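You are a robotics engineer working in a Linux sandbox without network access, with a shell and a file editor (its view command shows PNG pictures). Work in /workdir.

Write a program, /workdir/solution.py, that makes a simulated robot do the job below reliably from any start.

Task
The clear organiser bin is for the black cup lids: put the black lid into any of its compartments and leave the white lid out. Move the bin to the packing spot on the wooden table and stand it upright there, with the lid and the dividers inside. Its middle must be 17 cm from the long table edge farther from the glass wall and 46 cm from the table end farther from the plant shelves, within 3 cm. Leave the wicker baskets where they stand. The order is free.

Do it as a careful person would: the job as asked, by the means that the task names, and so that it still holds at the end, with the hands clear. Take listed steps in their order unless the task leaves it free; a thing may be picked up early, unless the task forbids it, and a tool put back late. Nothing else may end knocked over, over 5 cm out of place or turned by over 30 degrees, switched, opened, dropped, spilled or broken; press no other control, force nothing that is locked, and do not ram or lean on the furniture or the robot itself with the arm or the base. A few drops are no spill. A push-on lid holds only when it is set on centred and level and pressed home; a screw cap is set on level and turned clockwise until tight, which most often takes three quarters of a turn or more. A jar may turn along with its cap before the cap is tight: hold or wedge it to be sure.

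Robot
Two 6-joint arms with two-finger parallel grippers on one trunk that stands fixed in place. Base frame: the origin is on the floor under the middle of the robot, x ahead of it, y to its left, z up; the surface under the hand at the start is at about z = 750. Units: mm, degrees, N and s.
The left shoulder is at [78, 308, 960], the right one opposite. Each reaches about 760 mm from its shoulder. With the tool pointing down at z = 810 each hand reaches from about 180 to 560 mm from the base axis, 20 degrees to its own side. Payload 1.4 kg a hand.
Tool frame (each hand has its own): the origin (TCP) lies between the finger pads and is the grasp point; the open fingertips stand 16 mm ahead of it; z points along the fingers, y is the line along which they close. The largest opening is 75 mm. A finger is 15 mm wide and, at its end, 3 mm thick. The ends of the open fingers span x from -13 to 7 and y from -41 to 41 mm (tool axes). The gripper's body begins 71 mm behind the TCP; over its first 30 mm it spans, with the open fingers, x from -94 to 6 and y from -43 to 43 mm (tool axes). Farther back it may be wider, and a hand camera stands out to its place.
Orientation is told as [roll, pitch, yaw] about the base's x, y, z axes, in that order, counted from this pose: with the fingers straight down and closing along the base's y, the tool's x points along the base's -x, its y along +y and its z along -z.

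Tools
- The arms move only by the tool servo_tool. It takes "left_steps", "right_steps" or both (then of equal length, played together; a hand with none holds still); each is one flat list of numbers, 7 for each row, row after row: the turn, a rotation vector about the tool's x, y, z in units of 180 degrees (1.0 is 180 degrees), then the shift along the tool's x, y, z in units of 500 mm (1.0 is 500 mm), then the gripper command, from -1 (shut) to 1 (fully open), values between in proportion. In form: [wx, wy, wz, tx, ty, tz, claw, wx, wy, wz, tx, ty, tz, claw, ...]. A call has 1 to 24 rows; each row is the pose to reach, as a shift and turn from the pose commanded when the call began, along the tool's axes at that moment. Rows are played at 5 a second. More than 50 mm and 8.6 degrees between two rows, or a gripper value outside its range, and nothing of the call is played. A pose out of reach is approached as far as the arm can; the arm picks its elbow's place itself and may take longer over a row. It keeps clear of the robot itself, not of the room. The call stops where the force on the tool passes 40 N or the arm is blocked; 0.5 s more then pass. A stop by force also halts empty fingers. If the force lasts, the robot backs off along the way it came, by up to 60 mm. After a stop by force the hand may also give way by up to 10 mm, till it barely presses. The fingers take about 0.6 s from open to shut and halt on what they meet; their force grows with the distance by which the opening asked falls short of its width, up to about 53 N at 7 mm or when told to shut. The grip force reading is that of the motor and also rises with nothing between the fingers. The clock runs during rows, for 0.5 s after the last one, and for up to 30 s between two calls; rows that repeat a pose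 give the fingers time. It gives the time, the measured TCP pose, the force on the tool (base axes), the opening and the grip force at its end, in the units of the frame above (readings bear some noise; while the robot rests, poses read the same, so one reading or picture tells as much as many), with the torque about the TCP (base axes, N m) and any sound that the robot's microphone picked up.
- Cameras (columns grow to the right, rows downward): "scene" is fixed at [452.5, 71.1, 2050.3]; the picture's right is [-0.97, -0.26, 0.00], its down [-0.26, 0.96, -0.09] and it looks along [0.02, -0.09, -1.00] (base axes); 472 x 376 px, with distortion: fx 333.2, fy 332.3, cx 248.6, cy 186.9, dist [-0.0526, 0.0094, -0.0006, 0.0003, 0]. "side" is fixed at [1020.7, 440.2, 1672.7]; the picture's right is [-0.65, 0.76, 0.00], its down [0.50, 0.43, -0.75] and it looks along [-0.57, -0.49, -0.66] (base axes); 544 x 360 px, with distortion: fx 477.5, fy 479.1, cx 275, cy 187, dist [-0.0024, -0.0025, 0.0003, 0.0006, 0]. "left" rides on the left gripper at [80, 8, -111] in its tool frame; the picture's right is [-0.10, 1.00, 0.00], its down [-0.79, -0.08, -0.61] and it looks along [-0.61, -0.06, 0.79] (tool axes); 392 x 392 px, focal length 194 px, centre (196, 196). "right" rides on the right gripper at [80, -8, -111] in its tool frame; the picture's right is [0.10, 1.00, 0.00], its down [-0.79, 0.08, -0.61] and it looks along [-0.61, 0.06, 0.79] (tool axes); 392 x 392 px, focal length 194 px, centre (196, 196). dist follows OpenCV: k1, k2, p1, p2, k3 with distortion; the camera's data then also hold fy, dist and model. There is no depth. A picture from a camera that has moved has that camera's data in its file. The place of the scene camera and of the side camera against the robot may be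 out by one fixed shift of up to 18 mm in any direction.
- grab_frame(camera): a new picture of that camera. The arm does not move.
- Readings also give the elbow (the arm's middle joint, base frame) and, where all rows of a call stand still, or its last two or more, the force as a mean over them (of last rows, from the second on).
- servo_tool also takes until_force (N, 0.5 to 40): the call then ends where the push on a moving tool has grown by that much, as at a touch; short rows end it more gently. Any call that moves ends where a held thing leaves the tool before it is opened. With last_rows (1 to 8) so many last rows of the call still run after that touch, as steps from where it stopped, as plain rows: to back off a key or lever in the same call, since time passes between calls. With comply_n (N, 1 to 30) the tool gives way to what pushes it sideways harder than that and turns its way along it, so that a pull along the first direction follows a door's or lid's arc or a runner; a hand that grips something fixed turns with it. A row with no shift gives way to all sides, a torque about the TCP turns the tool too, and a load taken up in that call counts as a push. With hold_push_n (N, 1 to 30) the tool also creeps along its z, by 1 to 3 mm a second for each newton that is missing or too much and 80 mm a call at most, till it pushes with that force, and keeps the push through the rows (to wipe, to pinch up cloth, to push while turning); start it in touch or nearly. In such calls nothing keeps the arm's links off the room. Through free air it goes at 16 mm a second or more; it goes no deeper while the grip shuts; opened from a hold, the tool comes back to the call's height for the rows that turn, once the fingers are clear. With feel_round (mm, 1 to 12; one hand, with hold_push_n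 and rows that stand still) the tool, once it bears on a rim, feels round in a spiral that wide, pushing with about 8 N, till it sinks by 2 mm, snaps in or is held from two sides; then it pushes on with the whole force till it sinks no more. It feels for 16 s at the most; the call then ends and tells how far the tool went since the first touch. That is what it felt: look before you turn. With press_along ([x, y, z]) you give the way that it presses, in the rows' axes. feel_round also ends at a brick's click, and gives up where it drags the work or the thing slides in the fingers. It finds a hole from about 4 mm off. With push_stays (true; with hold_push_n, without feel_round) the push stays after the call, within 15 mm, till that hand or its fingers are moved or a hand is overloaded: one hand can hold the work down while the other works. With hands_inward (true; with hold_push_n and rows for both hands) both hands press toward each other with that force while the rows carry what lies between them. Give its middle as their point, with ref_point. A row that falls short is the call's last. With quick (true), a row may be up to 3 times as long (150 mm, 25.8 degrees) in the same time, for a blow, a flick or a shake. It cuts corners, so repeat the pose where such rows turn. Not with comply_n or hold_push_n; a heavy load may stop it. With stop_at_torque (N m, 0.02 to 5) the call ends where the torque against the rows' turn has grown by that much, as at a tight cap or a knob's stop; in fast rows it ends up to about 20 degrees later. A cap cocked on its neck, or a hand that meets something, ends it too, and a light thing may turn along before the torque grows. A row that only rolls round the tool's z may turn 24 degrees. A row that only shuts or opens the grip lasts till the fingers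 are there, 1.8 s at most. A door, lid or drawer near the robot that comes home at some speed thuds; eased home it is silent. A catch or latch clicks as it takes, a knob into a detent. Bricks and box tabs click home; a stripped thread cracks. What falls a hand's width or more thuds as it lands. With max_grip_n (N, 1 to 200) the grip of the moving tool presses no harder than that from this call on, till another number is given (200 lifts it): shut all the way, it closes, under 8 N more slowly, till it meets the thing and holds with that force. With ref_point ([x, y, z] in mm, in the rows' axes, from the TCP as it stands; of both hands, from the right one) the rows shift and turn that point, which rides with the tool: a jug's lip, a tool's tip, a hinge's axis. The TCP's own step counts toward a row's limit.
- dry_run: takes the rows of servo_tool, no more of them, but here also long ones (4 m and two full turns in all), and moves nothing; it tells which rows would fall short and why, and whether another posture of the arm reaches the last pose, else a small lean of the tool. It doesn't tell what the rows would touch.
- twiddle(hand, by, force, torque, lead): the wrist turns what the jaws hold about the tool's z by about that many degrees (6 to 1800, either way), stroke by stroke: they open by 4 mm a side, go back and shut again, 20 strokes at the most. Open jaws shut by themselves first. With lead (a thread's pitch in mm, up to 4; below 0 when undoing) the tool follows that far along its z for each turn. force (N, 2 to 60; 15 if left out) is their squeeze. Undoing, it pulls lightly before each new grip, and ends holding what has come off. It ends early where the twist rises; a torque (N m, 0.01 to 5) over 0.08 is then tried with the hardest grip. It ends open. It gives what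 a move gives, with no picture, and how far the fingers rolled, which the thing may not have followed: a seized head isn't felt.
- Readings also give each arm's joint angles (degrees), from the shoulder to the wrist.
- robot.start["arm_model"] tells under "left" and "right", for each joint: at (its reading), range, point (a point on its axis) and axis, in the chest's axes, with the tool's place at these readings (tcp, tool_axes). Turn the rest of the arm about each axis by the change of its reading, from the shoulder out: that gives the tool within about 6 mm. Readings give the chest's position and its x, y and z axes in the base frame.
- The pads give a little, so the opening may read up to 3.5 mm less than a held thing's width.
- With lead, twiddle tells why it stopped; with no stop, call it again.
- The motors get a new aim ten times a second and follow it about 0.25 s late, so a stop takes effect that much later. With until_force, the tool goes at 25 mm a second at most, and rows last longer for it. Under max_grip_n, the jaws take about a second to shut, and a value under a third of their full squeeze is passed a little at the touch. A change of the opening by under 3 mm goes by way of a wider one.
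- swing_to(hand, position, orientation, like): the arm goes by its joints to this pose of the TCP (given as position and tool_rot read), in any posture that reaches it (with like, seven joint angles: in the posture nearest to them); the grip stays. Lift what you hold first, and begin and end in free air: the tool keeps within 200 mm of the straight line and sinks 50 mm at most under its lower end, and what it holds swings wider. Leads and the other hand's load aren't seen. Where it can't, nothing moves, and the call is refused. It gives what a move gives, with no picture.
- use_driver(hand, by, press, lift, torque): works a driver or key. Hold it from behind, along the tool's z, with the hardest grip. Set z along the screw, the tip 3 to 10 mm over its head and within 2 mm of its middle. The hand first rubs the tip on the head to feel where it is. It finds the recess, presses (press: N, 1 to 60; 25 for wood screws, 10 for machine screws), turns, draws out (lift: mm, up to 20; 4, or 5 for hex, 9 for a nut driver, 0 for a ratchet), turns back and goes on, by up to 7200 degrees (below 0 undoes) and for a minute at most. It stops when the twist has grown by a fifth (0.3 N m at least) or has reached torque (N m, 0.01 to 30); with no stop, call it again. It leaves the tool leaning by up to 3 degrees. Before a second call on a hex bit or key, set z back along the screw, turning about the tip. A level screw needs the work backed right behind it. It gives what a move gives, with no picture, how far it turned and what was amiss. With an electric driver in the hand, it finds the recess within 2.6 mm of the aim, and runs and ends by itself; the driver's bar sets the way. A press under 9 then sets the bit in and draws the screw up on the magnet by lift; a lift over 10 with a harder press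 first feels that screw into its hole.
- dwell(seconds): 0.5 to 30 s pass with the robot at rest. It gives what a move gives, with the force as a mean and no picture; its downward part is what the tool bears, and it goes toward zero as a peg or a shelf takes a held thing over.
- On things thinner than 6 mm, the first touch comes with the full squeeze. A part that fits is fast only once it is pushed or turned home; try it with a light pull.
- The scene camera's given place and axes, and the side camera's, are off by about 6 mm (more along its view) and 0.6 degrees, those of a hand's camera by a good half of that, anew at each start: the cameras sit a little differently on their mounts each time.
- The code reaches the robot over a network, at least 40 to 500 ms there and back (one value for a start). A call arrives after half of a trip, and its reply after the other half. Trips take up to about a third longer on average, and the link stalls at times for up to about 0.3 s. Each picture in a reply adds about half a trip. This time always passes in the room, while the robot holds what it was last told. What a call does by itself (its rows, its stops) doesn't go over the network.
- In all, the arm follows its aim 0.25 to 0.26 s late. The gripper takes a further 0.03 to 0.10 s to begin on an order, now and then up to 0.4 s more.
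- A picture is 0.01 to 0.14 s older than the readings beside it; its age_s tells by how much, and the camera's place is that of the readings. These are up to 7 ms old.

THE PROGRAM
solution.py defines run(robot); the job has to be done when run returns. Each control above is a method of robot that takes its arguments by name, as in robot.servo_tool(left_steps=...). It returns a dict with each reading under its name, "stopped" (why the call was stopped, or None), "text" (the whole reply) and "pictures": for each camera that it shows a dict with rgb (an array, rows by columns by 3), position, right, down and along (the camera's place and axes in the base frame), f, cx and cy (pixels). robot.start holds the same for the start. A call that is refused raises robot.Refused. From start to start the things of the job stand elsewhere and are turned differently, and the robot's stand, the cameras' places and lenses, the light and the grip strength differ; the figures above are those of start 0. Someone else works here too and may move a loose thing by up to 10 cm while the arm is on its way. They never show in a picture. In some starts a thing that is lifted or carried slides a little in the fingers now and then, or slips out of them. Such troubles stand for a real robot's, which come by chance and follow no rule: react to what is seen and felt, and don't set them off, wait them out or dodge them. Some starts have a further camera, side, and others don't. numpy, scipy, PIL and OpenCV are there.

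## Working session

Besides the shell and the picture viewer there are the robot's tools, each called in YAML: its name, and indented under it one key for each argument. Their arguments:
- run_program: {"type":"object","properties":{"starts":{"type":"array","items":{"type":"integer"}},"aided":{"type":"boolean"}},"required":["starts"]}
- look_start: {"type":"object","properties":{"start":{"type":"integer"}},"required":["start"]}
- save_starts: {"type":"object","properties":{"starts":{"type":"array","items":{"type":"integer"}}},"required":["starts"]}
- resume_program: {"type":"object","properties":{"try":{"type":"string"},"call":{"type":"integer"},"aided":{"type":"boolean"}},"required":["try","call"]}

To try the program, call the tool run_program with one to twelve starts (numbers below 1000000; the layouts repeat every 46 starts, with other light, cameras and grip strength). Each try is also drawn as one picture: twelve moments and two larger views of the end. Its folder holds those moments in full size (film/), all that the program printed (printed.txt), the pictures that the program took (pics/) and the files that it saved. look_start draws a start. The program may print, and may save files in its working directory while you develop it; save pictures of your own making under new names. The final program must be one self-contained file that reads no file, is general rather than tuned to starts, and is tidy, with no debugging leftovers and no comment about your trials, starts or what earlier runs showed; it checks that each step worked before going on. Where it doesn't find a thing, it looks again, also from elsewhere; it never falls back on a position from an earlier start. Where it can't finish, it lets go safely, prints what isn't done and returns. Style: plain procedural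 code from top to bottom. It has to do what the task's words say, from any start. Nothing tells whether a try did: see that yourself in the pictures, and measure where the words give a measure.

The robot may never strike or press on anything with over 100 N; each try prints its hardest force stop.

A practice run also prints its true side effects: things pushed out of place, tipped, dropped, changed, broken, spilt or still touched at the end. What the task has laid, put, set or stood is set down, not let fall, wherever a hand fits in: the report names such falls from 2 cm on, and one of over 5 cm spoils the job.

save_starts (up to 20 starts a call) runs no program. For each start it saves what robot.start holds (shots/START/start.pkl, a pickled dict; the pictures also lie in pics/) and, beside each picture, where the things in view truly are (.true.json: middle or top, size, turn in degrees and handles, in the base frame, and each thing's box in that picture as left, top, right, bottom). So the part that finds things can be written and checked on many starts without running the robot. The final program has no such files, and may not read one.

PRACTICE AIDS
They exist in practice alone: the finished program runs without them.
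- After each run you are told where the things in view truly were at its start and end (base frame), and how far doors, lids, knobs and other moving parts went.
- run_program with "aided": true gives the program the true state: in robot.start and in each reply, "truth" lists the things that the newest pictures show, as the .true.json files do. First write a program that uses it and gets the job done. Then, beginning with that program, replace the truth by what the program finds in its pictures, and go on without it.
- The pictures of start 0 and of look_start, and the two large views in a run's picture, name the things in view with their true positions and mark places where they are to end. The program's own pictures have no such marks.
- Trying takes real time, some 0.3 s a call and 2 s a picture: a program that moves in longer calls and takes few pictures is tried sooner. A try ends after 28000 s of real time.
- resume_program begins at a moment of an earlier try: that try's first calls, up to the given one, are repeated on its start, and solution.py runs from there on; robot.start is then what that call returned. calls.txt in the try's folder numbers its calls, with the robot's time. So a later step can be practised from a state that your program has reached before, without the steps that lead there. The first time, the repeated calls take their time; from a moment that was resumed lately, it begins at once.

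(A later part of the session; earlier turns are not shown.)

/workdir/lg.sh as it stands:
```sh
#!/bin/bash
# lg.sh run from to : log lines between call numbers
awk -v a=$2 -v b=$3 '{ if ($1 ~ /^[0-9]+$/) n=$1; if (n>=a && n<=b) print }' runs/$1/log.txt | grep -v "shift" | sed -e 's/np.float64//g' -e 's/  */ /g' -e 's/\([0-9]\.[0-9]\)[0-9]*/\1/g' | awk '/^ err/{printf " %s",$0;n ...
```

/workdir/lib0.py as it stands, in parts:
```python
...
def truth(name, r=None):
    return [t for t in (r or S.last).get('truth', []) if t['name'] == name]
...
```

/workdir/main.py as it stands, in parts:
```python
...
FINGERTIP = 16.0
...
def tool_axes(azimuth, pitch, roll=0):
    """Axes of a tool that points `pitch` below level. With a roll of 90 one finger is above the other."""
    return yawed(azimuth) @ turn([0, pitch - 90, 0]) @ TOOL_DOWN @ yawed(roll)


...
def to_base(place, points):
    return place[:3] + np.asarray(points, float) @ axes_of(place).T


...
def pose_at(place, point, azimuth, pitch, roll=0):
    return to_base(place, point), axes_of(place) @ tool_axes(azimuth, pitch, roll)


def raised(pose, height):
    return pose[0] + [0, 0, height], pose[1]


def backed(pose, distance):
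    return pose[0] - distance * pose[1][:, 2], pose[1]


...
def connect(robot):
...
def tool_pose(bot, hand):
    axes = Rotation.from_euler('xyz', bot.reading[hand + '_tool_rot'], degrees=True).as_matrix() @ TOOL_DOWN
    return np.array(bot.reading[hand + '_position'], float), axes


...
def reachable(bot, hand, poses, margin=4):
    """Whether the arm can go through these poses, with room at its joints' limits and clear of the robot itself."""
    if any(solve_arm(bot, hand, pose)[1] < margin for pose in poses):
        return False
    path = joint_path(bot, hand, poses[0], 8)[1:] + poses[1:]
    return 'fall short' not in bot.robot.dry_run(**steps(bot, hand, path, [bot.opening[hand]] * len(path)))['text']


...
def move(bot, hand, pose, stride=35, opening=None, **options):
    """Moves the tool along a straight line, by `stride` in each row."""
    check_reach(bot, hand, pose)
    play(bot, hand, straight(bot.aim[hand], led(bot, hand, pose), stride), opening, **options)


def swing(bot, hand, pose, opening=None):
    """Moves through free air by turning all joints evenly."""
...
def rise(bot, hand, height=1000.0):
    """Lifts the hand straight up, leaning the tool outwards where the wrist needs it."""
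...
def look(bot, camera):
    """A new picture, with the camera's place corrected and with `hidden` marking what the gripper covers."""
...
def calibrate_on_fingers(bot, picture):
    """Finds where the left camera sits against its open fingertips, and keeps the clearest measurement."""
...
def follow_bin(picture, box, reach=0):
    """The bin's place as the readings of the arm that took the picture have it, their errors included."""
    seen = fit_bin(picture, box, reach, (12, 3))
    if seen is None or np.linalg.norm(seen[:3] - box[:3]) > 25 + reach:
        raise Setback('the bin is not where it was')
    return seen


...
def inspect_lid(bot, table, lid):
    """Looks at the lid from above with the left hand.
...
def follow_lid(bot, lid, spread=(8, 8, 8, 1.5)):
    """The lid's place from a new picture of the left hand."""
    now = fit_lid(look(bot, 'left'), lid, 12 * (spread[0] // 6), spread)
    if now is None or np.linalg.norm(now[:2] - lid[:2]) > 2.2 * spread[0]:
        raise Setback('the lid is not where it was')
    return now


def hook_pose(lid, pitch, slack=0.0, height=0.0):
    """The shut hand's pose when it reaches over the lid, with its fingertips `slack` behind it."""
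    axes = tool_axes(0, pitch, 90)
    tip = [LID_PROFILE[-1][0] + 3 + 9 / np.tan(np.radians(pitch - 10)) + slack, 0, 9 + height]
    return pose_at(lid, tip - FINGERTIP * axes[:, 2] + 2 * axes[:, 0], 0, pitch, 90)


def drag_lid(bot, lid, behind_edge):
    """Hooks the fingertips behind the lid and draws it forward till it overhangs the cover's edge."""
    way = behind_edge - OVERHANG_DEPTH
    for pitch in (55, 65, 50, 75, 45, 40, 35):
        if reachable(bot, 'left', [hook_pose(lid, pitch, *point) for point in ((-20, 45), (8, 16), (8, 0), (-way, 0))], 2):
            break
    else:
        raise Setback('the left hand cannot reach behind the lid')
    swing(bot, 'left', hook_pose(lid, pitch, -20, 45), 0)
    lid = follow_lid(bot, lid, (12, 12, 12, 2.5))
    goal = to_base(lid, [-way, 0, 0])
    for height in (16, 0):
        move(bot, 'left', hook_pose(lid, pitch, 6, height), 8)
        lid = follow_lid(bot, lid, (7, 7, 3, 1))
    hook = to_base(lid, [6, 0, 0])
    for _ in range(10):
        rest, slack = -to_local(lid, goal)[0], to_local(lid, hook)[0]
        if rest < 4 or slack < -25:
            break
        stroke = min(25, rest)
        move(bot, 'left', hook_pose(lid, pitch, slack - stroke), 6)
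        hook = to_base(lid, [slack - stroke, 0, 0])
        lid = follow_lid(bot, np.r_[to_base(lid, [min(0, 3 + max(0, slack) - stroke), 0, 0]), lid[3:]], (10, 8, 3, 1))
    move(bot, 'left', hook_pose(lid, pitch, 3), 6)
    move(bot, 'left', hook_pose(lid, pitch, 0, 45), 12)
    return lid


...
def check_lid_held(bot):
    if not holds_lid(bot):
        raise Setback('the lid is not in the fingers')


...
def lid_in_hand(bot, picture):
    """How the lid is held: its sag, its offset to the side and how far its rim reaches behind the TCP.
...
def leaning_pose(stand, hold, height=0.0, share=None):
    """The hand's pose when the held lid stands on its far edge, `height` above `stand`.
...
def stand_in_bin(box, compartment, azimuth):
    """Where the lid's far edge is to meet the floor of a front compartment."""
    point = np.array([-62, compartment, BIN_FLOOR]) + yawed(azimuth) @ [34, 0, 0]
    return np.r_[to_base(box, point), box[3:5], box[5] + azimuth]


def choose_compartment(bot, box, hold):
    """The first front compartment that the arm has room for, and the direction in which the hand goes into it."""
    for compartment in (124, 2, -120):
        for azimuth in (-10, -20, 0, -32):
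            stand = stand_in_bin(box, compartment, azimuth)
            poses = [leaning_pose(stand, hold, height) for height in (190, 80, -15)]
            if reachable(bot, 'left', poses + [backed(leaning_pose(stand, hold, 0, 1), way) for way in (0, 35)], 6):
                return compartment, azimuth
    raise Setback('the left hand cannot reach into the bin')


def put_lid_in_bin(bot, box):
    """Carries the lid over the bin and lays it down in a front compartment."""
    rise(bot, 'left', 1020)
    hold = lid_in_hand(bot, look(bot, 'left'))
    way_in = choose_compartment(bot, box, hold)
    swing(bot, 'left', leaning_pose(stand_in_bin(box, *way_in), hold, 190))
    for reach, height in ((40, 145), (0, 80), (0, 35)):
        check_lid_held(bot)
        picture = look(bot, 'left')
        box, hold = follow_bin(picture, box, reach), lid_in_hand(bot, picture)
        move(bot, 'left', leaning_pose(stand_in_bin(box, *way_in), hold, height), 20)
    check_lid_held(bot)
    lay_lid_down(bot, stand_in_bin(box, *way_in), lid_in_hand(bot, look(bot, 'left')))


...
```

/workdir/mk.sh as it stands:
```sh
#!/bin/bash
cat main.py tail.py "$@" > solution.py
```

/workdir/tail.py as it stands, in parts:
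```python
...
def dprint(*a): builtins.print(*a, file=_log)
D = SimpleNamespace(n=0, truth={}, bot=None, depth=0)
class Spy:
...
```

```bash
cd /workdir && for r in runs/0{16,21}_*; do echo "== $r"; grep -E "lay_lid_down|choose_compartment|put_lid_in_bin" $r/log.txt | sed -e 's/np.float64//g' -e 's/  */ /g' | cut -c1-150 | head -4; done; ./lg.sh 021_start6 30 75 | cut -c1-150
```

```text
== runs/016_start0
 76 109s lay_lid_down left 12 p [258.2, -23.3, 835.7] F [2.2, -2.8, -1.1] open 29.6 0.1 q [ 74 29 109 28 121 -23] 
== runs/016_start1
 76 95s lay_lid_down left 12 p [288.8, 138.6, 837.1] F [-1.7, 3.4, -0.5] open 29.5 0.2 q [ 54 24 118 43 126 10] 
== runs/016_start12
 89 128s lay_lid_down left 12 p [257.9, -51.9, 834.1] F [1.4, -5.8, -0.2] open 30.1 0.1 q [ 75 37 96 38 121 -20] 
== runs/016_start29
 71 dry put_lid_in_bin left hand would fall short: row 11 (row 11: the arm would meet the robot's body; short by 6.0 mm and 0.0 degrees; no clear post
 72 dry put_lid_in_bin left hand would fall short: row 11 (row 11: the arm would meet the robot's body; short by 4.0 mm and 0.0 degrees; no clear post
 81 108s lay_lid_down left 12 p [254.9, 111.8, 835.3] F [0.2, 1.1, -1.6] open 29.6 0.0 q [ 66 15 132 28 126 -10] 
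== runs/016_start3
 79 103s lay_lid_down left 12 p [352.5, -106.2, 831.0] F [0.9, 2.9, -1.0] open 29.6 0.1 q [ 66 47 81 30 116 -41] 
== runs/016_start32
 74 100s lay_lid_down left 12 p [269.8, 107.6, 838.1] F [0.2, 2.2, 1.1] open 30.1 0.0 q [ 63 22 120 39 127 3] 
== runs/016_start6
== runs/016_start9
 68 dry put_lid_in_bin left hand would fall short: row 11 (row 11: the arm would meet the robot's body; short by 51.0 mm and 0.0 degrees; no clear pos
 69 dry put_lid_in_bin left hand would fall short: row 11 (row 11: the arm would meet the robot's body; short by 35.0 mm and 0.0 degrees; no clear pos
 70 dry put_lid_in_bin left hand would fall short: row 9, 11 (row 9: the arm would meet the robot's body; short by 88.0 mm and 0.0 degrees; no clear p
 79 110s lay_lid_down left 12 p [287.2, 152.1, 832.9] F [0.2, 1.1, 0.1] open 30.0 0.0 q [ 54 17 129 30 125 -7] 
== runs/021_start0
 81 choose_compartment (124, -10)
 93 142s lay_lid_down left 14 p [267.0, -12.1, 832.4] F [1.3, -3.1, -1.6] open 29.8 0.1 q [ 70 24 117 21 113 -37] 
== runs/021_start12
 68 dry choose_compartment left hand would fall short: row 10 (row 10: the arm would meet the robot's body; short by 32.0 mm and 7.0 degrees; another 
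 69 dry choose_compartment left hand would fall short: row 9, 10 (row 9: the arm would meet the robot's body; short by 9.0 mm and 0.0 degrees; another
 70 choose_compartment (124, 0)
 82 104s lay_lid_down left 14 p [248.3, -54.9, 828.5] F [0.7, 0.6, -1.3] open 30.1 0.0 q [ 74 40 90 44 117 -16] 
== runs/021_start29
 71 choose_compartment (124, 0)
 83 114s lay_lid_down left 14 p [228.2, 272.7, 829.5] F [1.9, 0.4, -1.5] open 29.7 0.0 q [ 46 -22 167 18 119 -33] 
== runs/021_start32
 69 choose_compartment (124, -10)
 81 108s lay_lid_down left 14 p [265.6, 103.4, 833.7] F [-0.8, 3.4, -0.8] open 30.3 0.1 q [ 61 24 117 42 121 6] 
== runs/021_start6
 119 choose_compartment (124, -10)
131 194s lay_lid_down left 14 p [230.7, 181.4, 826.9] F [0.0, 0.8, -2.7] open 29.5 0.0 q [ 57 2 145 27 118 1] 
== runs/021_start9

 30 46s move right 6 p [317.5, 48.4, 998.0] F [-1.8, -4.5, -4.4] open 39.8 0.1 q [ 60 27 68 72 92 -73]   err [-0.7 -0.5 -2. ] [-0.3 0.3 -0.1]
 31 52s swing right 23 p [320.6, -451.0, 1018.3] F [4.8, -1.0, 3.2] open 73.4 0.1 q [-30 3 92 70 90 0]   err [ 0.4 -1.8 -1.7] [-0.3 0.4 0.4]
 32 swing_to right [ 0.5 -1.6 -1.6]
 TRUE clear organiser bin [420.0, 141.0, 838.0] yaw -49.0 tilt 0 [750.0, 926.0]
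 33 fit_bin [420.7 132.1 750.5 -0. 0. 41.8]
 33 find_lid [246. 541. 853. 0. 0. 45.1]
 35 62s swing left 23 p [189.1, 484.5, 992.1] F [0.5, 2.1, 1.9] open 74.9 0.1 q [-43 -39 135 55 91 -88]   err [-0.5 0.2 0.5] [-0.4 -0.2 0.6]
 36 find_lid [243.1 572.1 885. 0. 0. 45.1]
 36 fit_lid [251.9 578.9 870.9 -0.3 -2.2 45.1]
 36 find_cover_edge ((29.0), (49.1))
 38 66s swing left 5 p [260.7, 594.4, 938.0] F [-3.9, -3.7, -1.5] open 0.0 41.8 q [-49 -10 133 20 88 -89]   err [-1.1 -2.3 -0.4] [-0.1 0.2 0.2]
 39 fit_lid [247.7 578.2 862.7 0.5 -2.8 49.1]
 40 69s move left 6 p [276.1, 615.1, 903.5] F [-0.1, -1.0, 2.9] open 0.0 41.6 q [-50 -1 135 8 88 -90]   err [0.8 0.1 1. ] [ 0.1 -0. -0.1]
 41 fit_lid [243.6 577.1 860.9 0.8 -3. 49.1]
 42 71s move left 3 p [271.9, 613.9, 885.3] F [0.4, -0.3, 2.4] open 0.0 41.6 q [-50 1 138 3 88 -90]   err [0. 0. 0.3] [-0.1 0.2 0.1]
 43 fit_lid [241.7 576.5 860.5 1.1 -3.1 49.1]
 44 73s move left 2 p [266.7, 608.7, 884.7] F [3.8, 3.9, 0.5] open 0.0 41.3 q [-50 -1 140 2 88 -90]   err [1.1 0.5 0.1] [ 0.1 -0.2 0. ]
 TRUE black [246.0, 556.0, 863.0] yaw -45.0 tilt 0 [853.0, 872.0]
 45 fit_lid [239.1 574.4 861. 1.2 -3.1 49.1]
 46 75s move left 1 p [265.5, 608.5, 885.3] F [3.1, 2.4, -0.1] open 0.0 41.5 q [-50 -1 141 2 88 -90]   err [ 0.1 -0.2 -0.1] [-0. -0.2 0.1]
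 47 76s move left 5 p [259.8, 604.0, 929.4] F [0.1, -1.0, -3.2] open 0.0 41.9 q [-51 -8 136 15 88 -90]   err [-1.1 -1.5 -0.7] [-0.2 0.1 0. ]
 49 79s swing left 5 p [180.6, 515.2, 999.2] F [-0.3, 3.1, 1.9] open 74.8 0.1 q [-53 -38 134 50 87 -92]   err [1.3 4.2 4. ] [ 0.5 -0.2 0. ]
 50 find_lid [237.4 577.8 885. 0. 0. 45.1]
 50 fit_lid [247.5 579.7 872.1 0.4 -1.9 45.1]
 50 find_cover_edge ((25.0), (48.1))
 52 82s swing left 5 p [256.4, 594.9, 938.9] F [-1.0, -1.2, 0.0] open 0.1 42.1 q [-50 -11 134 20 88 -91]   err [-1.7 -1.6 -0.8] [-0.3 0. 0.1]
 53 fit_lid [244.2 575.1 863.4 0.9 -2.5 48.1]
 54 85s move left 6 p [273.5, 610.7, 903.7] F [-1.1, 0.0, 3.4] open 0.1 42.8 q [-50 -2 136 9 88 -91]   err [ 0.9 -0.4 0.3] [-0.1 0.2 -0.2]
 55 fit_lid [241.4 573.4 861.2 1.2 -2.7 48.1]
 56 87s move left 3 p [270.2, 610.3, 885.9] F [1.4, -0.2, 2.4] open 0.1 42.3 q [-50 0 139 3 88 -91]   err [-0.2 0.8 0.5] [-0. 0. -0.]
 57 fit_lid [238.3 573.4 860.6 1.3 -2.8 48.1]
 58 89s move left 2 p [266.0, 608.3, 884.5] F [3.3, 2.4, -1.4] open 0.1 42.8 q [-51 -1 141 2 88 -91]   err [ 0.8 1.1 -0.3] [-0.1 -0.2 0.1]
 59 91s move left 5 p [260.2, 603.0, 926.9] F [1.0, 0.9, -2.7] open 0.1 42.2 q [-51 -8 136 15 88 -91]   err [-0.9 -0.9 -2.7] [-0.3 0.2 0.2]
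 61 93s swing left 5 p [179.8, 513.5, 998.0] F [-0.5, 3.1, 1.6] open 75.0 0.2 q [-53 -38 135 50 86 -94]   err [1.5 2.9 3. ] [ 0.7 -0.4 -0.3]
 62 find_lid [237.4 577.8 885. 0. 0. 45.1]
 62 fit_lid [247.1 579.5 872.7 0.2 -2. 45.1]
 62 find_cover_edge ((25.0), (48.1))
 64 97s swing left 5 p [254.6, 593.8, 938.4] F [-4.2, -4.4, -1.9] open 0.2 42.3 q [-50 -11 135 20 88 -91]   err [-2.9 -2.7 -1.9] [-0.2 0.3 -0.1]
 65 fit_lid [244.6 574.4 863.2 0.6 -2.5 48.1]
 66 100s move left 6 p [273.5, 608.8, 903.7] F [-0.6, 1.3, 1.9] open 0.2 42.5 q [-50 -2 136 9 88 -90]   err [ 0.5 -1.7 0.7] [ 0.1 -0.2 -0.1]
 67 fit_lid [241. 572.8 860.8 0.9 -2.7 48.1]
 68 102s move left 3 p [270.4, 609.2, 885.8] F [0.4, 0.1, 3.1] open 0.2 41.9 q [-50 0 140 3 88 -90]   err [0.4 0.2 0.9] [-0.1 -0.2 0.1]
 69 fit_lid [237.9 573. 860.7 1.2 -2.9 48.1]
 70 104s move left 2 p [267.0, 606.3, 883.8] F [2.9, 2.2, -0.3] open 0.2 42.3 q [-50 -1 141 2 88 -91]   err [ 2.2 -0.5 -1.1] [-0.2 0.1 0.1]
 71 106s move left 5 p [260.4, 603.4, 928.0] F [0.8, -1.2, -3.1] open 0.2 42.2 q [-51 -8 135 15 88 -91]   err [-0.1 -0.3 -1.7] [-0.3 0.4 0.3]
 73 108s swing left 5 p [181.2, 511.7, 998.7] F [-1.7, 0.9, -0.4] open 75.0 0.1 q [-52 -38 134 50 86 -93]   err [3.6 1.1 3.5] [ 0.6 -0.4 -0.2]
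 TRUE black [244.0, 555.0, 863.0] yaw -44.0 tilt 0 [853.0, 872.0]
 74 find_lid [237.4 577.8 885. 0. 0. 45.1]
 74 fit_lid [246.8 579.1 872.8 0.3 -1.9 45.1]
 74 find_cover_edge ((25.0), (48.1))
```

```bash
cd /workdir && cat > x2.py <<'E'

def press_pose(lid, pitch, height, shift=(0, 0)):
    axes = tool_axes(0, pitch, 90)
    return pose_at(lid, np.array([*shift, height]) - FINGERTIP * axes[:, 2] - 1.5 * axes[:, 0], 0, pitch, 90)
def run(robot):
    bot = connect(Spy(robot)); calibrate_on_fingers(bot, robot.start['pictures']['left'])
    rise(bot, 'left'); t = D.truth['black']
    table = np.array([180, -610, 750, 0, 0, 0.])
    lid = np.r_[t['centre'][:2], 853, 0, 0, 0]
    lid, _ = inspect_lid(bot, table, lid)
    def trial(name, lid, pitch, push, way):
        dprint('TRIAL', name, pitch, push, way)
        move(bot, 'left', press_pose(lid, pitch, 30), 10); look(bot, 'left'); dprint('   at', D.truth[name]['centre'])
        move(bot, 'left', press_pose(lid, pitch, 18.5 - push), 5); look(bot, 'left'); dprint('   at', D.truth[name]['centre'])
        move(bot, 'left', press_pose(lid, pitch, 18.5 - push, way), 8); look(bot, 'left'); dprint('   at', D.truth[name]['centre'])
        move(bot, 'left', raised(tool_pose(bot, 'left'), 25), 6); look(bot, 'left'); dprint('   at', D.truth[name]['centre'])
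    swing(bot, 'left', press_pose(lid, 60, 70), 0); look(bot, 'left'); look(bot, 'left')
    for pitch, push, way in [(60, 2, (-30, 0)), (60, 6, (50, 0)), (45, 6, (-40, 0)), (75, 6, (0, 40)), (60, 12, (0, -40))]:
        t = D.truth['black']; lid = np.r_[t['centre'][:2], 849, 0, 0, 0] + [3, -3, 0, 0, 0, 0]
        move(bot, 'left', press_pose(lid, pitch, 50))
        trial('black', lid, pitch, push, way)
    rise(bot, 'left')
    for pitch, push, way in [(80, 4, (-80, 0)), (80, 8, (0, 150)), (70, 8, (80, -150))]:
        t = D.truth['white']; lid = np.r_[t['centre'][:2], 746, 0, 0, 0]
        if way[0] < 0: swing(bot, 'left', press_pose(lid, pitch, 200))
        move(bot, 'left', press_pose(lid, pitch, 50))
        trial('white', lid, pitch, push, way)
E
./mk.sh x2.py
```

```text
(no output)
```

run_program:
  starts: [0]
  aided: true

```text
start 0: the program ran to its end; ended at 100 s after 83 calls; force stops 0; side effects: white lid was pushed out of place; picture: runs/023_start0/film.png
truly, at the start (base frame, mm): cup lid middle [520.0, 270.0, 863.0], turned -90.0 degrees; clear organiser bin middle [548.0, -341.0, 838.0], turned -90.0 degrees; wooden table top [620.0, 100.0, 750.0], turned -90.0 degrees; long divider middle [543.0, -341.0, 818.0], turned -90.0 degrees; short divider middle [546.0, -281.0, 818.0], turned 0.0 degrees; cup lid middle [370.0, 331.0, 759.0], turned -90.0 degrees; short divider middle [546.0, -401.0, 818.0], turned 0.0 degrees; large basket lid middle [600.0, 350.0, 849.0], turned -90.0 degrees; large lidded basket middle [600.0, 350.0, 797.0], turned -90.0 degrees
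truly, at the end (base frame, mm): cup lid middle [569.0, 275.0, 863.0], turned -89.0 degrees; clear organiser bin middle [548.0, -341.0, 838.0], turned -90.0 degrees; wooden table top [620.0, 100.0, 750.0], turned -90.0 degrees; long divider middle [543.0, -341.0, 818.0], turned -90.0 degrees; short divider middle [546.0, -281.0, 818.0], turned 0.0 degrees; short divider middle [546.0, -401.0, 818.0], turned 0.0 degrees; cup lid middle [311.0, 332.0, 759.0], turned -90.0 degrees; large lidded basket middle [600.0, 350.0, 797.0], turned -90.0 degrees; large basket lid middle [600.0, 350.0, 849.0], turned -90.0 degrees
```

```bash
cd /workdir && ./lg.sh 023_start0 0 100 | cut -c1-170 | grep -v "TRUE black"
```

```text
 TRUE clear organiser bin [548.0, -341.0, 838.0] yaw -90.0 tilt 0 [750.0, 926.0]
 TRUE large basket lid [600.0, 350.0, 849.0] yaw -90.0 tilt 0 [845.0, 853.0]
 TRUE large lidded basket [600.0, 350.0, 797.0] yaw -90.0 tilt 0 [750.0, 845.0]
 2 2s move left 5 p [382.7, 454.7, 1001.8] F [-2.0, -0.7, -2.1] open 75.2 0.0 q [-23 29 63 87 90 -22]   err [-1.6 -2. 1.8] [ 0.1 -0.2 0.1]
 4 6s swing left 14 p [440.0, 270.9, 988.3] F [2.8, 0.4, 1.4] open 75.2 0.0 q [ 14 0 110 42 96 -78]   err [ 0. 0.9 -3.3] [-0.4 0.5 0.4]
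 5 find_lid [520. 266. 855. 0. 0. 0.]
 5 fit_lid [524.6 263. 847.2 0. 0.9 0. ]
 5 find_cover_edge ((27.0), (1.0))
 6 9s swing left 4 p [514.3, 260.0, 931.6] F [-8.1, 1.3, -1.4] open 0.0 41.2 q [ 13 19 100 33 97 -78]   err [-3.6 -1.4 0.5] [-0. 0.3 -0.1]
 9 10s move left 1 p [515.1, 265.0, 912.7] F [3.0, -2.0, 2.8] open 0.0 41.2 q [ 12 19 105 26 96 -79]   err [ 0.1 -0.5 -0.2] [ 0. -0.1 0.2]
TRIAL black 60 2 (-30, 0)
 10 12s move left 2 p [514.0, 265.2, 894.4] F [0.2, -0.3, 2.0] open 0.0 40.9 q [ 12 21 108 22 96 -79]   err [-1. -0.3 1.5] [ 0.1 -0.1 0.2]
 at [520.0, 270.0, 863.0]
 12 13s move left 3 p [518.8, 265.1, 886.5] F [-0.4, -0.5, 2.0] open 0.0 40.4 q [ 12 22 109 19 96 -80]   err [ 3.8 -0.4 7.1] [-0.1 -1.2 0.2]
 at [524.0, 269.0, 863.0]
 14 15s move left 4 p [493.5, 265.4, 886.7] F [5.0, -0.8, 1.3] open 0.0 40.5 q [ 13 16 117 15 97 -79]   err [ 8.5 -0.1 7.3] [ 0.1 -2.4 -0. ]
 at [504.0, 272.0, 863.0]
 16 18s move left 7 p [492.2, 266.3, 908.6] F [0.3, -0.3, -2.5] open 0.0 40.7 q [ 13 14 114 21 97 -79]   err [-1.3 0.9 -3.1] [0. 0.4 0. ]
 at [500.0, 273.0, 863.0]
 18 19s move left 1 p [495.6, 268.8, 914.4] F [-1.3, -0.3, 0.1] open 0.0 41.1 q [ 12 15 111 24 96 -79]   err [0.6 0.3 1.5] [-0.3 -0.6 0.2]
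TRIAL black 60 6 (50, 0)
 19 20s move left 3 p [495.1, 268.1, 894.0] F [-3.1, -0.3, 1.4] open 0.0 40.7 q [ 12 17 113 21 96 -80]   err [ 0.1 -0.4 1.1] [ 0. 0. -0.1]
 at [500.0, 273.0, 863.0]
 21 22s move left 4 p [501.6, 268.0, 886.0] F [-2.2, -0.2, 4.1] open 0.0 41.3 q [ 12 18 115 16 96 -79]   err [ 6.6 -0.5 10.6] [-0.3 -2.3 0.2]
 at [506.0, 273.0, 863.0]
 23 25s move left 7 p [550.5, 269.1, 886.4] F [-8.9, 1.1, 1.8] open 0.0 40.5 q [ 11 27 101 20 96 -81]   err [ 5.5 0.6 11. ] [ 0. -2.2 0.3]
 at [553.0, 274.0, 863.0]
 25 28s move left 8 p [549.6, 268.9, 907.6] F [2.8, -0.7, -1.5] open 0.0 41.4 q [ 11 26 98 25 96 -81]   err [-0.9 -0.2 -3.8] [-0. 0.5 0. ]
 at [553.0, 274.0, 863.0]
 27 29s move left 2 p [544.9, 270.1, 906.2] F [5.1, -1.5, -0.2] open 0.0 40.5 q [ 11 20 115 2 98 -82]   err [ 0.2 0.6 -4.1] [-0.3 0.8 -0. ]
TRIAL black 45 6 (-40, 0)
 28 31s move left 3 p [543.9, 270.0, 890.1] F [-2.3, 1.1, 2.6] open 0.0 41.0 q [ 11 21 118 -4 98 -82]   err [-0.8 0.5 -0.2] [-0.2 -0.3 0.1]
 at [553.0, 274.0, 863.0]
 30 33s move left 4 p [550.2, 271.5, 885.0] F [1.8, -0.9, 3.0] open 0.0 40.7 q [ 11 23 119 -8 98 -82]   err [ 5.5 2. 12.2] [-0.1 -2.2 0.4]
 at [553.0, 274.0, 863.0]
 32 35s move left 5 p [514.5, 269.4, 885.1] F [4.1, -0.2, 0.2] open 0.0 41.2 q [ 13 17 128 -12 99 -81]   err [ 9.8 -0.1 12.3] [-0.1 -2.6 0. ]
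 at [553.0, 274.0, 863.0]
 34 38s move left 8 p [513.7, 269.9, 907.7] F [-0.5, 0.3, -2.9] open 0.0 40.7 q [ 13 13 126 -6 99 -81]   err [-0.8 0.5 -2.4] [-0. 0.3 0.1]
 at [553.0, 274.0, 863.0]
 36 40s move left 5 p [551.6, 271.1, 915.3] F [-11.5, 1.1, -2.9] open 0.0 41.0 q [ 9 38 70 57 92 -81]   err [-0.3 1.6 0.8] [ 0. -0.2 0.2]
TRIAL black 75 6 (0, 40)
 37 41s move left 3 p [552.3, 269.6, 897.3] F [5.5, -0.3, 2.3] open 0.0 40.6 q [ 9 39 73 53 92 -81]   err [0.4 0.1 2.8] [ 0. -0.1 0.1]
 at [553.0, 274.0, 863.0]
 39 43s move left 4 p [556.4, 269.8, 887.0] F [3.9, -1.4, 5.0] open 0.0 40.4 q [ 9 39 75 50 93 -81]   err [ 4.5 0.3 10. ] [ 0.2 -1.3 0.2]
 at [557.0, 275.0, 863.0]
 41 46s move left 6 p [561.7, 306.6, 887.8] F [4.4, -1.6, 2.7] open 0.0 40.2 q [ 5 38 77 47 91 -86]   err [ 9.8 -2.9 10.8] [-0.4 -2.6 -0.1]
 at [563.0, 308.0, 863.0]
 43 48s move left 7 p [561.5, 306.3, 911.6] F [-1.6, 0.3, -1.4] open 0.0 40.6 q [ 5 38 72 53 91 -86]   err [-0.2 -0.3 -1.2] [ 0. 0.4 -0.1]
 at [561.0, 308.0, 863.0]
 45 50s move left 2 p [556.5, 303.0, 909.9] F [6.9, 0.2, 0.2] open 0.0 40.9 q [ 6 27 94 29 93 -85]   err [ 0.5 -0.5 -3. ] [-0. 0.5 0.1]
TRIAL black 60 12 (0, -40)
 46 51s move left 3 p [556.0, 303.7, 895.1] F [0.6, 0.4, 2.0] open 0.0 40.4 q [ 6 27 98 24 93 -85]   err [0. 0.2 2.2] [-0.1 -0.5 0.1]
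 at [561.0, 308.0, 863.0]
 48 53s move left 5 p [565.7, 304.0, 886.0] F [-0.3, 0.4, 4.8] open 0.0 40.4 q [ 6 29 99 19 93 -85]   err [ 9.7 0.5 16.6] [ 0. -3. 0.3]
 at [570.0, 309.0, 863.0]
 50 56s move left 6 p [566.3, 268.9, 886.1] F [-4.1, 1.4, 1.9] open 0.0 40.5 q [ 11 30 98 20 97 -81]   err [10.3 5.4 16.7] [ 0.7 -3.3 0.7]
 at [572.0, 278.0, 863.0]
 52 58s move left 9 p [565.5, 268.6, 905.8] F [-0.5, -0.6, -3.3] open 0.0 40.3 q [ 11 29 94 25 96 -81]   err [-0.8 -0.3 -5.3] [-0.1 0.7 -0.1]
 at [569.0, 275.0, 863.0]
 55 61s move left 4 p [564.6, 268.4, 996.3] F [-2.1, 0.3, -5.8] open 0.0 41.5 q [ 11 25 78 45 96 -81]   err [-0.9 -0.2 -3.7] [-0. 0.4 -0.1]
 56 63s swing left 7 p [368.7, 328.0, 963.3] F [5.1, -1.2, 2.9] open 0.0 41.3 q [ 4 -1 110 61 91 -86]   err [ 1.5 -1.5 1.5] [0.3 0. 0.2]
 57 65s move left 5 p [366.3, 331.1, 813.7] F [0.6, -1.0, 2.0] open 0.0 40.8 q [ 2 12 133 25 90 -87]   err [-0.9 1.6 1.9] [-0.3 0. 0. ]
TRIAL white 80 4 (-80, 0)
 58 66s move left 2 p [365.8, 330.7, 793.3] F [-1.6, 0.7, 2.7] open 0.0 40.7 q [ 3 16 135 20 90 -87]   err [-1.4 1.2 1.5] [-0.1 0.2 -0. ]
 at [370.0, 331.0, 759.0]
 60 68s move left 4 p [369.8, 330.8, 782.9] F [1.0, -0.6, 9.2] open 0.0 40.8 q [ 3 18 135 16 91 -87]   err [2.6 1.3 6.6] [ 0.7 -0.7 -0.1]
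 at [370.0, 331.0, 759.0]
 62 71s move left 10 p [307.4, 330.5, 783.4] F [3.3, 0.3, 1.9] open 0.0 41.1 q [ 4 5 153 7 92 -86]   err [20.2 1. 7.1] [ 0.5 -4.1 -0.1]
 at [370.0, 331.0, 759.0]
 64 74s move left 7 p [307.5, 330.1, 807.1] F [0.7, 1.4, -2.4] open 0.0 41.1 q [ 4 0 151 16 91 -86]   err [ 0.1 -0.4 -1.3] [-0.1 0.2 0.1]
 at [370.0, 331.0, 759.0]
 66 75s move left 2 p [367.7, 329.5, 811.3] F [-4.8, -0.9, 0.3] open 0.0 40.2 q [ 3 13 133 24 90 -87]   err [ 0.5 0. -0.5] [ 0. -0.3 0.2]
TRIAL white 80 8 (0, 150)
 67 77s move left 3 p [366.3, 330.3, 792.0] F [-1.8, -1.2, 2.9] open 0.0 40.8 q [ 3 16 135 19 90 -87]   err [-0.9 0.8 0.2] [-0.1 0. -0.1]
 at [370.0, 331.0, 759.0]
 69 79s move left 4 p [366.9, 329.9, 773.0] F [1.7, -0.4, 1.5] open 0.0 40.6 q [ 3 20 136 14 91 -87]   err [-0.3 0.4 0.7] [ 0.1 -0.1 0.1]
 at [370.0, 331.0, 759.0]
 71 84s move left 19 p [367.3, 480.1, 772.3] F [-2.9, -2.7, 1.3] open 0.0 41.1 q [ -26 25 128 18 86 -116]   err [0.1 0.6 0. ] [0.2 0.1 0.1]
 at [370.0, 331.0, 759.0]
 73 86s move left 5 p [366.3, 479.7, 794.9] F [0.8, -0.3, -2.5] open 0.0 40.8 q [ -26 21 126 24 86 -116]   err [-1. -0.4 -2.4] [-0.3 0.2 0.1]
 at [370.0, 331.0, 759.0]
 75 88s move left 5 p [364.2, 327.5, 809.2] F [2.1, -0.2, -2.1] open 0.0 40.4 q [ 4 7 144 9 91 -86]   err [-0.3 -2. -1.8] [-0. 0.2 0.2]
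TRIAL white 70 8 (80, -150)
 76 89s move left 3 p [364.3, 330.0, 790.5] F [-3.2, -1.4, 1.4] open 0.0 40.5 q [ 3 11 146 3 91 -87]   err [-0.2 0.5 -0.5] [-0.1 0.1 -0. ]
 at [370.0, 331.0, 759.0]
 78 91s move left 4 p [364.9, 330.0, 772.1] F [0.5, 1.3, 2.2] open 0.0 40.5 q [ 3 16 147 -3 91 -87]   err [0.4 0.5 0.6] [0.3 0.1 0. ]
 at [370.0, 331.0, 759.0]
 80 97s move left 22 p [446.6, 179.1, 771.1] F [-2.6, 3.0, 1.3] open 0.0 41.1 q [ 26 34 115 12 99 -65]   err [ 2.1 -0.4 -0.4] [-0.1 -0.1 -0.2]
 at [370.0, 331.0, 759.0]
 82 99s move left 5 p [445.5, 179.7, 792.8] F [4.3, -1.4, -4.0] open 0.0 41.0 q [ 26 31 114 18 99 -65]   err [-1.1 0.6 -3.3] [0.2 0.6 0.1]
 at [370.0, 331.0, 759.0]
```

```bash
cd /workdir && cp main.py main_v3.py && python - <<'E'
s=open('main.py').read()
s=s.replace('''    goal = to_base(lid, [-way, 0, 0])
    for height in (16, 0):
        move(bot, 'left', hook_pose(lid, pitch, 6, height), 8)
        lid = follow_lid(bot, lid, (7, 7, 3, 1))
    hook = to_base(lid, [6, 0, 0])
''','''    for height in (16, 0):
        move(bot, 'left', hook_pose(lid, pitch, 6, height), 8)
        lid = follow_lid(bot, lid, (7, 7, 3, 1))
    goal, hook = to_base(lid, [(-way, 0, 0), (6, 0, 0)])
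''')
s=s.replace("        if rest < 4 or slack < -25:","        if rest < 3 or slack < -25:")
s=s.replace('''            poses = [leaning_pose(stand, hold, height) for height in (190, 80, -15)]
            if reachable(bot, 'left', poses + [backed(leaning_pose(stand, hold, 0, 1), way) for way in (0, 35)], 6):
''','''            poses = [leaning_pose(stand, hold, height) for height in (190, 80, -15)]
            last = leaning_pose(stand - [8, 0, 0, 0, 0, 0], hold, -8, 1)
            if reachable(bot, 'left', poses + [last, backed(last, 35)], 6):
''')
s=s.replace('''    way_in = choose_compartment(bot, box, hold)
    swing(bot, 'left', leaning_pose(stand_in_bin(box, *way_in), hold, 190))
    for reach, height in ((40, 145), (0, 80), (0, 35)):
        check_lid_held(bot)
        picture = look(bot, 'left')
        box, hold = follow_bin(picture, box, reach), lid_in_hand(bot, picture)
        move(bot, 'left', leaning_pose(stand_in_bin(box, *way_in), hold, height), 20)
''','''    swing(bot, 'left', leaning_pose(stand_in_bin(box, *choose_compartment(bot, box, hold)), hold, 190))
    box = follow_bin(look(bot, 'left'), box, 40)
    way_in = choose_compartment(bot, box, hold)
    move(bot, 'left', leaning_pose(stand_in_bin(box, *way_in), hold, 150), 20)
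    for height in (80, 35):
        check_lid_held(bot)
        picture = look(bot, 'left')
        box, hold = follow_bin(picture, box), lid_in_hand(bot, picture)
        move(bot, 'left', leaning_pose(stand_in_bin(box, *way_in), hold, height), 20)
''')
open('main.py','w').write(s)
E
diff main.py main_v3.py | wc -l; ./mk.sh
```

```text
28
```

run_program:
  starts: [2,4,5,7,8,10,11,13,14,15,20,21]
  aided: true

```text
start 2: the program ran to its end; ended at 149 s after 101 calls; force stops 0; side effects: none; picture: runs/024_start2/film.png
truly, at the start (base frame, mm): cup lid middle [570.0, 220.0, 863.0], turned -90.0 degrees; clear organiser bin middle [620.0, -140.0, 838.0], turned -90.0 degrees; wooden table top [670.0, 50.0, 750.0], turned -90.0 degrees; cup lid middle [469.0, 470.0, 759.0], turned -90.0 degrees; large basket lid middle [650.0, 300.0, 849.0], turned -90.0 degrees; short divider middle [618.0, -200.0, 818.0], turned 0.0 degrees; large lidded basket middle [650.0, 300.0, 797.0], turned -90.0 degrees; long divider middle [615.0, -140.0, 818.0], turned -90.0 degrees; short divider middle [618.0, -80.0, 818.0], turned 0.0 degrees
truly, at the end (base frame, mm): cup lid middle [341.0, -62.0, 763.0], turned -103.0 degrees; clear organiser bin middle [402.0, -190.0, 838.0], turned -90.0 degrees; wooden table top [670.0, 50.0, 750.0], turned -90.0 degrees; cup lid middle [469.0, 470.0, 759.0], turned -90.0 degrees
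Setback: the lid is not where it was
Done: the bin stands on its spot with the black lid in it.

start 4: the program ran to its end; ended at 314 s after 207 calls; force stops 0; side effects: black lid on the floor; picture: runs/024_start4/film.png
truly, at the start (base frame, mm): cup lid middle [570.0, 270.0, 863.0], turned -90.0 degrees; clear organiser bin middle [629.0, -243.0, 838.0], turned -90.0 degrees; wooden table top [670.0, 100.0, 750.0], turned -90.0 degrees; cup lid middle [420.0, 343.0, 759.0], turned -90.0 degrees; short divider middle [627.0, -303.0, 818.0], turned 0.0 degrees; long divider middle [624.0, -243.0, 818.0], turned -90.0 degrees; large basket lid middle [650.0, 350.0, 849.0], turned -90.0 degrees; short divider middle [627.0, -183.0, 818.0], turned 0.0 degrees; large lidded basket middle [650.0, 350.0, 797.0], turned -90.0 degrees
truly, at the end (base frame, mm): cup lid middle [205.0, 142.0, 43.0], turned 136.0 degrees; clear organiser bin middle [402.0, -146.0, 838.0], turned -91.0 degrees; wooden table top [670.0, 100.0, 750.0], turned -90.0 degrees
Setback: the left hand stopped: stopped in row 5 (left hand): the held thing left the tool; the commanded pose is now the measured one
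Setback: the black lid is nowhere in view
Setback: the black lid is nowhere in view
Setback: the black lid is nowhere in view
Setback: the black lid is nowhere in view
Setback: the black lid is nowhere in view
Setback: the black lid is nowhere in view
Setback: the black lid is nowhere in view
Setback: the black lid is nowhere in view
Setback: the black lid is nowhere in view
Not done: the black lid is not in the bin

start 5: the program ran to its end; ended at 196 s after 115 calls; force stops 0; side effects: none; picture: runs/024_start5/film.png
truly, at the start (base frame, mm): cup lid middle [620.0, 170.0, 863.0], turned -90.0 degrees; clear organiser bin middle [492.0, -169.0, 838.0], turned -90.0 degrees; wooden table top [720.0, 0.0, 750.0], turned -90.0 degrees; short divider middle [490.0, -229.0, 818.0], turned 0.0 degrees; cup lid middle [470.0, 383.0, 759.0], turned -90.0 degrees; long divider middle [487.0, -169.0, 818.0], turned -90.0 degrees; short divider middle [490.0, -109.0, 818.0], turned 0.0 degrees; large basket lid middle [700.0, 250.0, 849.0], turned -90.0 degrees; large lidded basket middle [700.0, 250.0, 797.0], turned -90.0 degrees
truly, at the end (base frame, mm): cup lid middle [390.0, -115.0, 763.0], turned -106.0 degrees; clear organiser bin middle [452.0, -245.0, 838.0], turned -89.0 degrees; wooden table top [720.0, 0.0, 750.0], turned -90.0 degrees; paper cup middle [400.0, 830.0, 805.0], turned -80.0 degrees
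Setback: the lid is not where it was
Setback: the lid is not where it was
Done: the bin stands on its spot with the black lid in it.

start 7: the program ran to its end; ended at 139 s after 94 calls; force stops 0; side effects: none; picture: runs/024_start7/film.png
truly, at the start (base frame, mm): cup lid middle [520.0, 220.0, 863.0], turned -90.0 degrees; clear organiser bin middle [550.0, -150.0, 838.0], turned -90.0 degrees; short divider middle [548.0, -210.0, 818.0], turned 0.0 degrees; large basket lid middle [600.0, 300.0, 849.0], turned -90.0 degrees; cup lid middle [330.0, 470.0, 759.0], turned -90.0 degrees; long divider middle [545.0, -150.0, 818.0], turned -90.0 degrees; large lidded basket middle [600.0, 300.0, 797.0], turned -90.0 degrees; short divider middle [548.0, -90.0, 818.0], turned 0.0 degrees
truly, at the end (base frame, mm): cup lid middle [286.0, -71.0, 763.0], turned -100.0 degrees; clear organiser bin middle [354.0, -193.0, 838.0], turned -89.0 degrees; wooden table top [620.0, 50.0, 750.0], turned -90.0 degrees; cup lid middle [330.0, 470.0, 759.0], turned -90.0 degrees
Done: the bin stands on its spot with the black lid in it.

start 8: the program ran to its end; ended at 161 s after 105 calls; force stops 0; side effects: none; picture: runs/024_start8/film.png
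truly, at the start (base frame, mm): cup lid middle [620.0, 220.0, 863.0], turned -90.0 degrees; clear organiser bin middle [642.0, -361.0, 838.0], turned -90.0 degrees; wooden table top [720.0, 50.0, 750.0], turned -90.0 degrees; cup lid middle [470.0, 328.0, 759.0], turned -90.0 degrees; short divider middle [640.0, -301.0, 818.0], turned 0.0 degrees; long divider middle [637.0, -361.0, 818.0], turned -90.0 degrees; short divider middle [640.0, -421.0, 818.0], turned 0.0 degrees; large basket lid middle [700.0, 300.0, 849.0], turned -90.0 degrees; large lidded basket middle [700.0, 300.0, 797.0], turned -90.0 degrees
truly, at the end (base frame, mm): cup lid middle [391.0, -59.0, 763.0], turned -114.0 degrees; clear organiser bin middle [453.0, -192.0, 838.0], turned -93.0 degrees; wooden table top [720.0, 50.0, 750.0], turned -90.0 degrees
Setback: the bin is not where it was
Done: the bin stands on its spot with the black lid in it.

start 10: the program ran to its end; ended at 137 s after 89 calls; force stops 0; side effects: none; picture: runs/024_start10/film.png
truly, at the start (base frame, mm): cup lid middle [620.0, 220.0, 863.0], turned -90.0 degrees; clear organiser bin middle [603.0, -89.0, 838.0], turned -90.0 degrees; wooden table top [720.0, 50.0, 750.0], turned -90.0 degrees; short divider middle [601.0, -149.0, 818.0], turned 0.0 degrees; long divider middle [598.0, -89.0, 818.0], turned -90.0 degrees; large basket lid middle [700.0, 300.0, 849.0], turned -90.0 degrees; large lidded basket middle [700.0, 300.0, 797.0], turned -90.0 degrees; short divider middle [601.0, -29.0, 818.0], turned 0.0 degrees; cup lid middle [470.0, 617.0, 759.0], turned -90.0 degrees
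truly, at the end (base frame, mm): cup lid middle [382.0, -71.0, 763.0], turned -99.0 degrees; clear organiser bin middle [448.0, -196.0, 838.0], turned -89.0 degrees; wooden table top [720.0, 50.0, 750.0], turned -90.0 degrees; cup lid middle [470.0, 617.0, 759.0], turned -90.0 degrees; paper cup middle [400.0, 880.0, 805.0], turned -80.0 degrees
Done: the bin stands on its spot with the black lid in it.

start 11: the program ran to its end; ended at 228 s after 126 calls; force stops 0; side effects: none; picture: runs/024_start11/film.png
truly, at the start (base frame, mm): cup lid middle [570.0, 170.0, 863.0], turned -90.0 degrees; clear organiser bin middle [648.0, -368.0, 838.0], turned -90.0 degrees; wooden table top [670.0, 0.0, 750.0], turned -90.0 degrees; cup lid middle [420.0, 270.0, 759.0], turned -90.0 degrees; large basket lid middle [650.0, 250.0, 849.0], turned -90.0 degrees; short divider middle [646.0, -308.0, 818.0], turned 0.0 degrees; long divider middle [643.0, -368.0, 818.0], turned -90.0 degrees; large lidded basket middle [650.0, 250.0, 797.0], turned -90.0 degrees; short divider middle [646.0, -428.0, 818.0], turned 0.0 degrees
truly, at the end (base frame, mm): cup lid middle [343.0, -109.0, 763.0], turned -101.0 degrees; clear organiser bin middle [406.0, -242.0, 838.0], turned -91.0 degrees; wooden table top [670.0, 0.0, 750.0], turned -90.0 degrees
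Setback: the lid is not where it was
Setback: a pose is out of reach of the left hand
Setback: a pose is out of reach of the left hand
Done: the bin stands on its spot with the black lid in it.

start 13: the program ran to its end; ended at 173 s after 99 calls; force stops 0; side effects: black lid was dropped, not set down; cup lid was let fall 18 cm into its place; picture: runs/024_start13/film.png
truly, at the start (base frame, mm): cup lid middle [620.0, 270.0, 863.0], turned -90.0 degrees; clear organiser bin middle [538.0, -100.0, 838.0], turned -90.0 degrees; short divider middle [536.0, -160.0, 818.0], turned 0.0 degrees; long divider middle [533.0, -100.0, 818.0], turned -90.0 degrees; cup lid middle [434.0, 520.0, 759.0], turned -90.0 degrees; short divider middle [536.0, -40.0, 818.0], turned 0.0 degrees; large basket lid middle [700.0, 350.0, 849.0], turned -90.0 degrees; large lidded basket middle [700.0, 350.0, 797.0], turned -90.0 degrees
truly, at the end (base frame, mm): cup lid middle [385.0, -10.0, 763.0], turned -41.0 degrees; clear organiser bin middle [453.0, -141.0, 838.0], turned -90.0 degrees; wooden table top [720.0, 100.0, 750.0], turned -90.0 degrees; cup lid middle [434.0, 520.0, 759.0], turned -90.0 degrees
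Setback: the bin is not where it was
Setback: the lid is not in the fingers
Done: the bin stands on its spot with the black lid in it.

start 14: the program ran to its end; ended at 171 s after 111 calls; force stops 0; side effects: none; picture: runs/024_start14/film.png
truly, at the start (base frame, mm): cup lid middle [570.0, 170.0, 863.0], turned -90.0 degrees; clear organiser bin middle [608.0, -270.0, 838.0], turned -90.0 degrees; wooden table top [670.0, 0.0, 750.0], turned -90.0 degrees; long divider middle [603.0, -270.0, 818.0], turned -90.0 degrees; short divider middle [606.0, -330.0, 818.0], turned 0.0 degrees; short divider middle [606.0, -210.0, 818.0], turned 0.0 degrees; cup lid middle [420.0, 513.0, 759.0], turned -90.0 degrees; large basket lid middle [650.0, 250.0, 849.0], turned -90.0 degrees; large lidded basket middle [650.0, 250.0, 797.0], turned -90.0 degrees
truly, at the end (base frame, mm): cup lid middle [328.0, -133.0, 763.0], turned -101.0 degrees; clear organiser bin middle [394.0, -245.0, 838.0], turned -89.0 degrees; wooden table top [670.0, 0.0, 750.0], turned -90.0 degrees; cup lid middle [420.0, 513.0, 759.0], turned -90.0 degrees; short divider middle [393.0, -305.0, 818.0], turned 1.0 degrees
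Setback: the lid is not where it was
Done: the bin stands on its spot with the black lid in it.

start 15: the program ran to its end; ended at 190 s after 104 calls; force stops 0; side effects: none; picture: runs/024_start15/film.png
truly, at the start (base frame, mm): cup lid middle [620.0, 220.0, 863.0], turned -90.0 degrees; clear organiser bin middle [528.0, -375.0, 838.0], turned -90.0 degrees; wooden table top [720.0, 50.0, 750.0], turned -90.0 degrees; cup lid middle [470.0, 283.0, 759.0], turned -90.0 degrees; short divider middle [526.0, -315.0, 818.0], turned 0.0 degrees; long divider middle [523.0, -375.0, 818.0], turned -90.0 degrees; short divider middle [526.0, -435.0, 818.0], turned 0.0 degrees; large basket lid middle [700.0, 300.0, 849.0], turned -90.0 degrees; large lidded basket middle [700.0, 300.0, 797.0], turned -90.0 degrees
truly, at the end (base frame, mm): cup lid middle [402.0, -62.0, 763.0], turned -103.0 degrees; clear organiser bin middle [455.0, -197.0, 838.0], turned -93.0 degrees; wooden table top [720.0, 50.0, 750.0], turned -90.0 degrees; paper cup middle [400.0, 880.0, 805.0], turned -80.0 degrees
Setback: the lid is not where it was
Done: the bin stands on its spot with the black lid in it.

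start 20: the program ran to its end; ended at 137 s after 94 calls; force stops 0; side effects: none; picture: runs/024_start20/film.png
truly, at the start (base frame, mm): cup lid middle [520.0, 170.0, 863.0], turned -90.0 degrees; clear organiser bin middle [505.0, -210.0, 838.0], turned -90.0 degrees; wooden table top [620.0, 0.0, 750.0], turned -90.0 degrees; short divider middle [503.0, -270.0, 818.0], turned 0.0 degrees; cup lid middle [370.0, 371.0, 759.0], turned -90.0 degrees; long divider middle [500.0, -210.0, 818.0], turned -90.0 degrees; short divider middle [503.0, -150.0, 818.0], turned 0.0 degrees; large basket lid middle [600.0, 250.0, 849.0], turned -90.0 degrees; large lidded basket middle [600.0, 250.0, 797.0], turned -90.0 degrees
truly, at the end (base frame, mm): cup lid middle [287.0, -110.0, 763.0], turned -103.0 degrees; clear organiser bin middle [351.0, -241.0, 838.0], turned -90.0 degrees; wooden table top [620.0, 0.0, 750.0], turned -90.0 degrees; cup lid middle [370.0, 371.0, 759.0], turned -90.0 degrees; short divider middle [350.0, -301.0, 818.0], turned 0.0 degrees
Done: the bin stands on its spot with the black lid in it.

start 21: the program ran to its end; ended at 151 s after 104 calls; force stops 0; side effects: none; picture: runs/024_start21/film.png
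truly, at the start (base frame, mm): cup lid middle [520.0, 170.0, 863.0], turned -90.0 degrees; clear organiser bin middle [573.0, -390.0, 838.0], turned -90.0 degrees; wooden table top [620.0, 0.0, 750.0], turned -90.0 degrees; cup lid middle [370.0, 387.0, 759.0], turned -90.0 degrees; short divider middle [571.0, -330.0, 818.0], turned 0.0 degrees; long divider middle [568.0, -390.0, 818.0], turned -90.0 degrees; large basket lid middle [600.0, 250.0, 849.0], turned -90.0 degrees; large lidded basket middle [600.0, 250.0, 797.0], turned -90.0 degrees; short divider middle [571.0, -450.0, 818.0], turned 0.0 degrees
truly, at the end (base frame, mm): cup lid middle [297.0, -111.0, 763.0], turned -104.0 degrees; clear organiser bin middle [352.0, -245.0, 838.0], turned -93.0 degrees; wooden table top [620.0, 0.0, 750.0], turned -90.0 degrees; short divider middle [348.0, -305.0, 818.0], turned -3.0 degrees; cup lid middle [370.0, 387.0, 759.0], turned -90.0 degrees; long divider middle [348.0, -245.0, 818.0], turned -93.0 degrees
Setback: the lid is not where it was
Done: the bin stands on its spot with the black lid in it.
```

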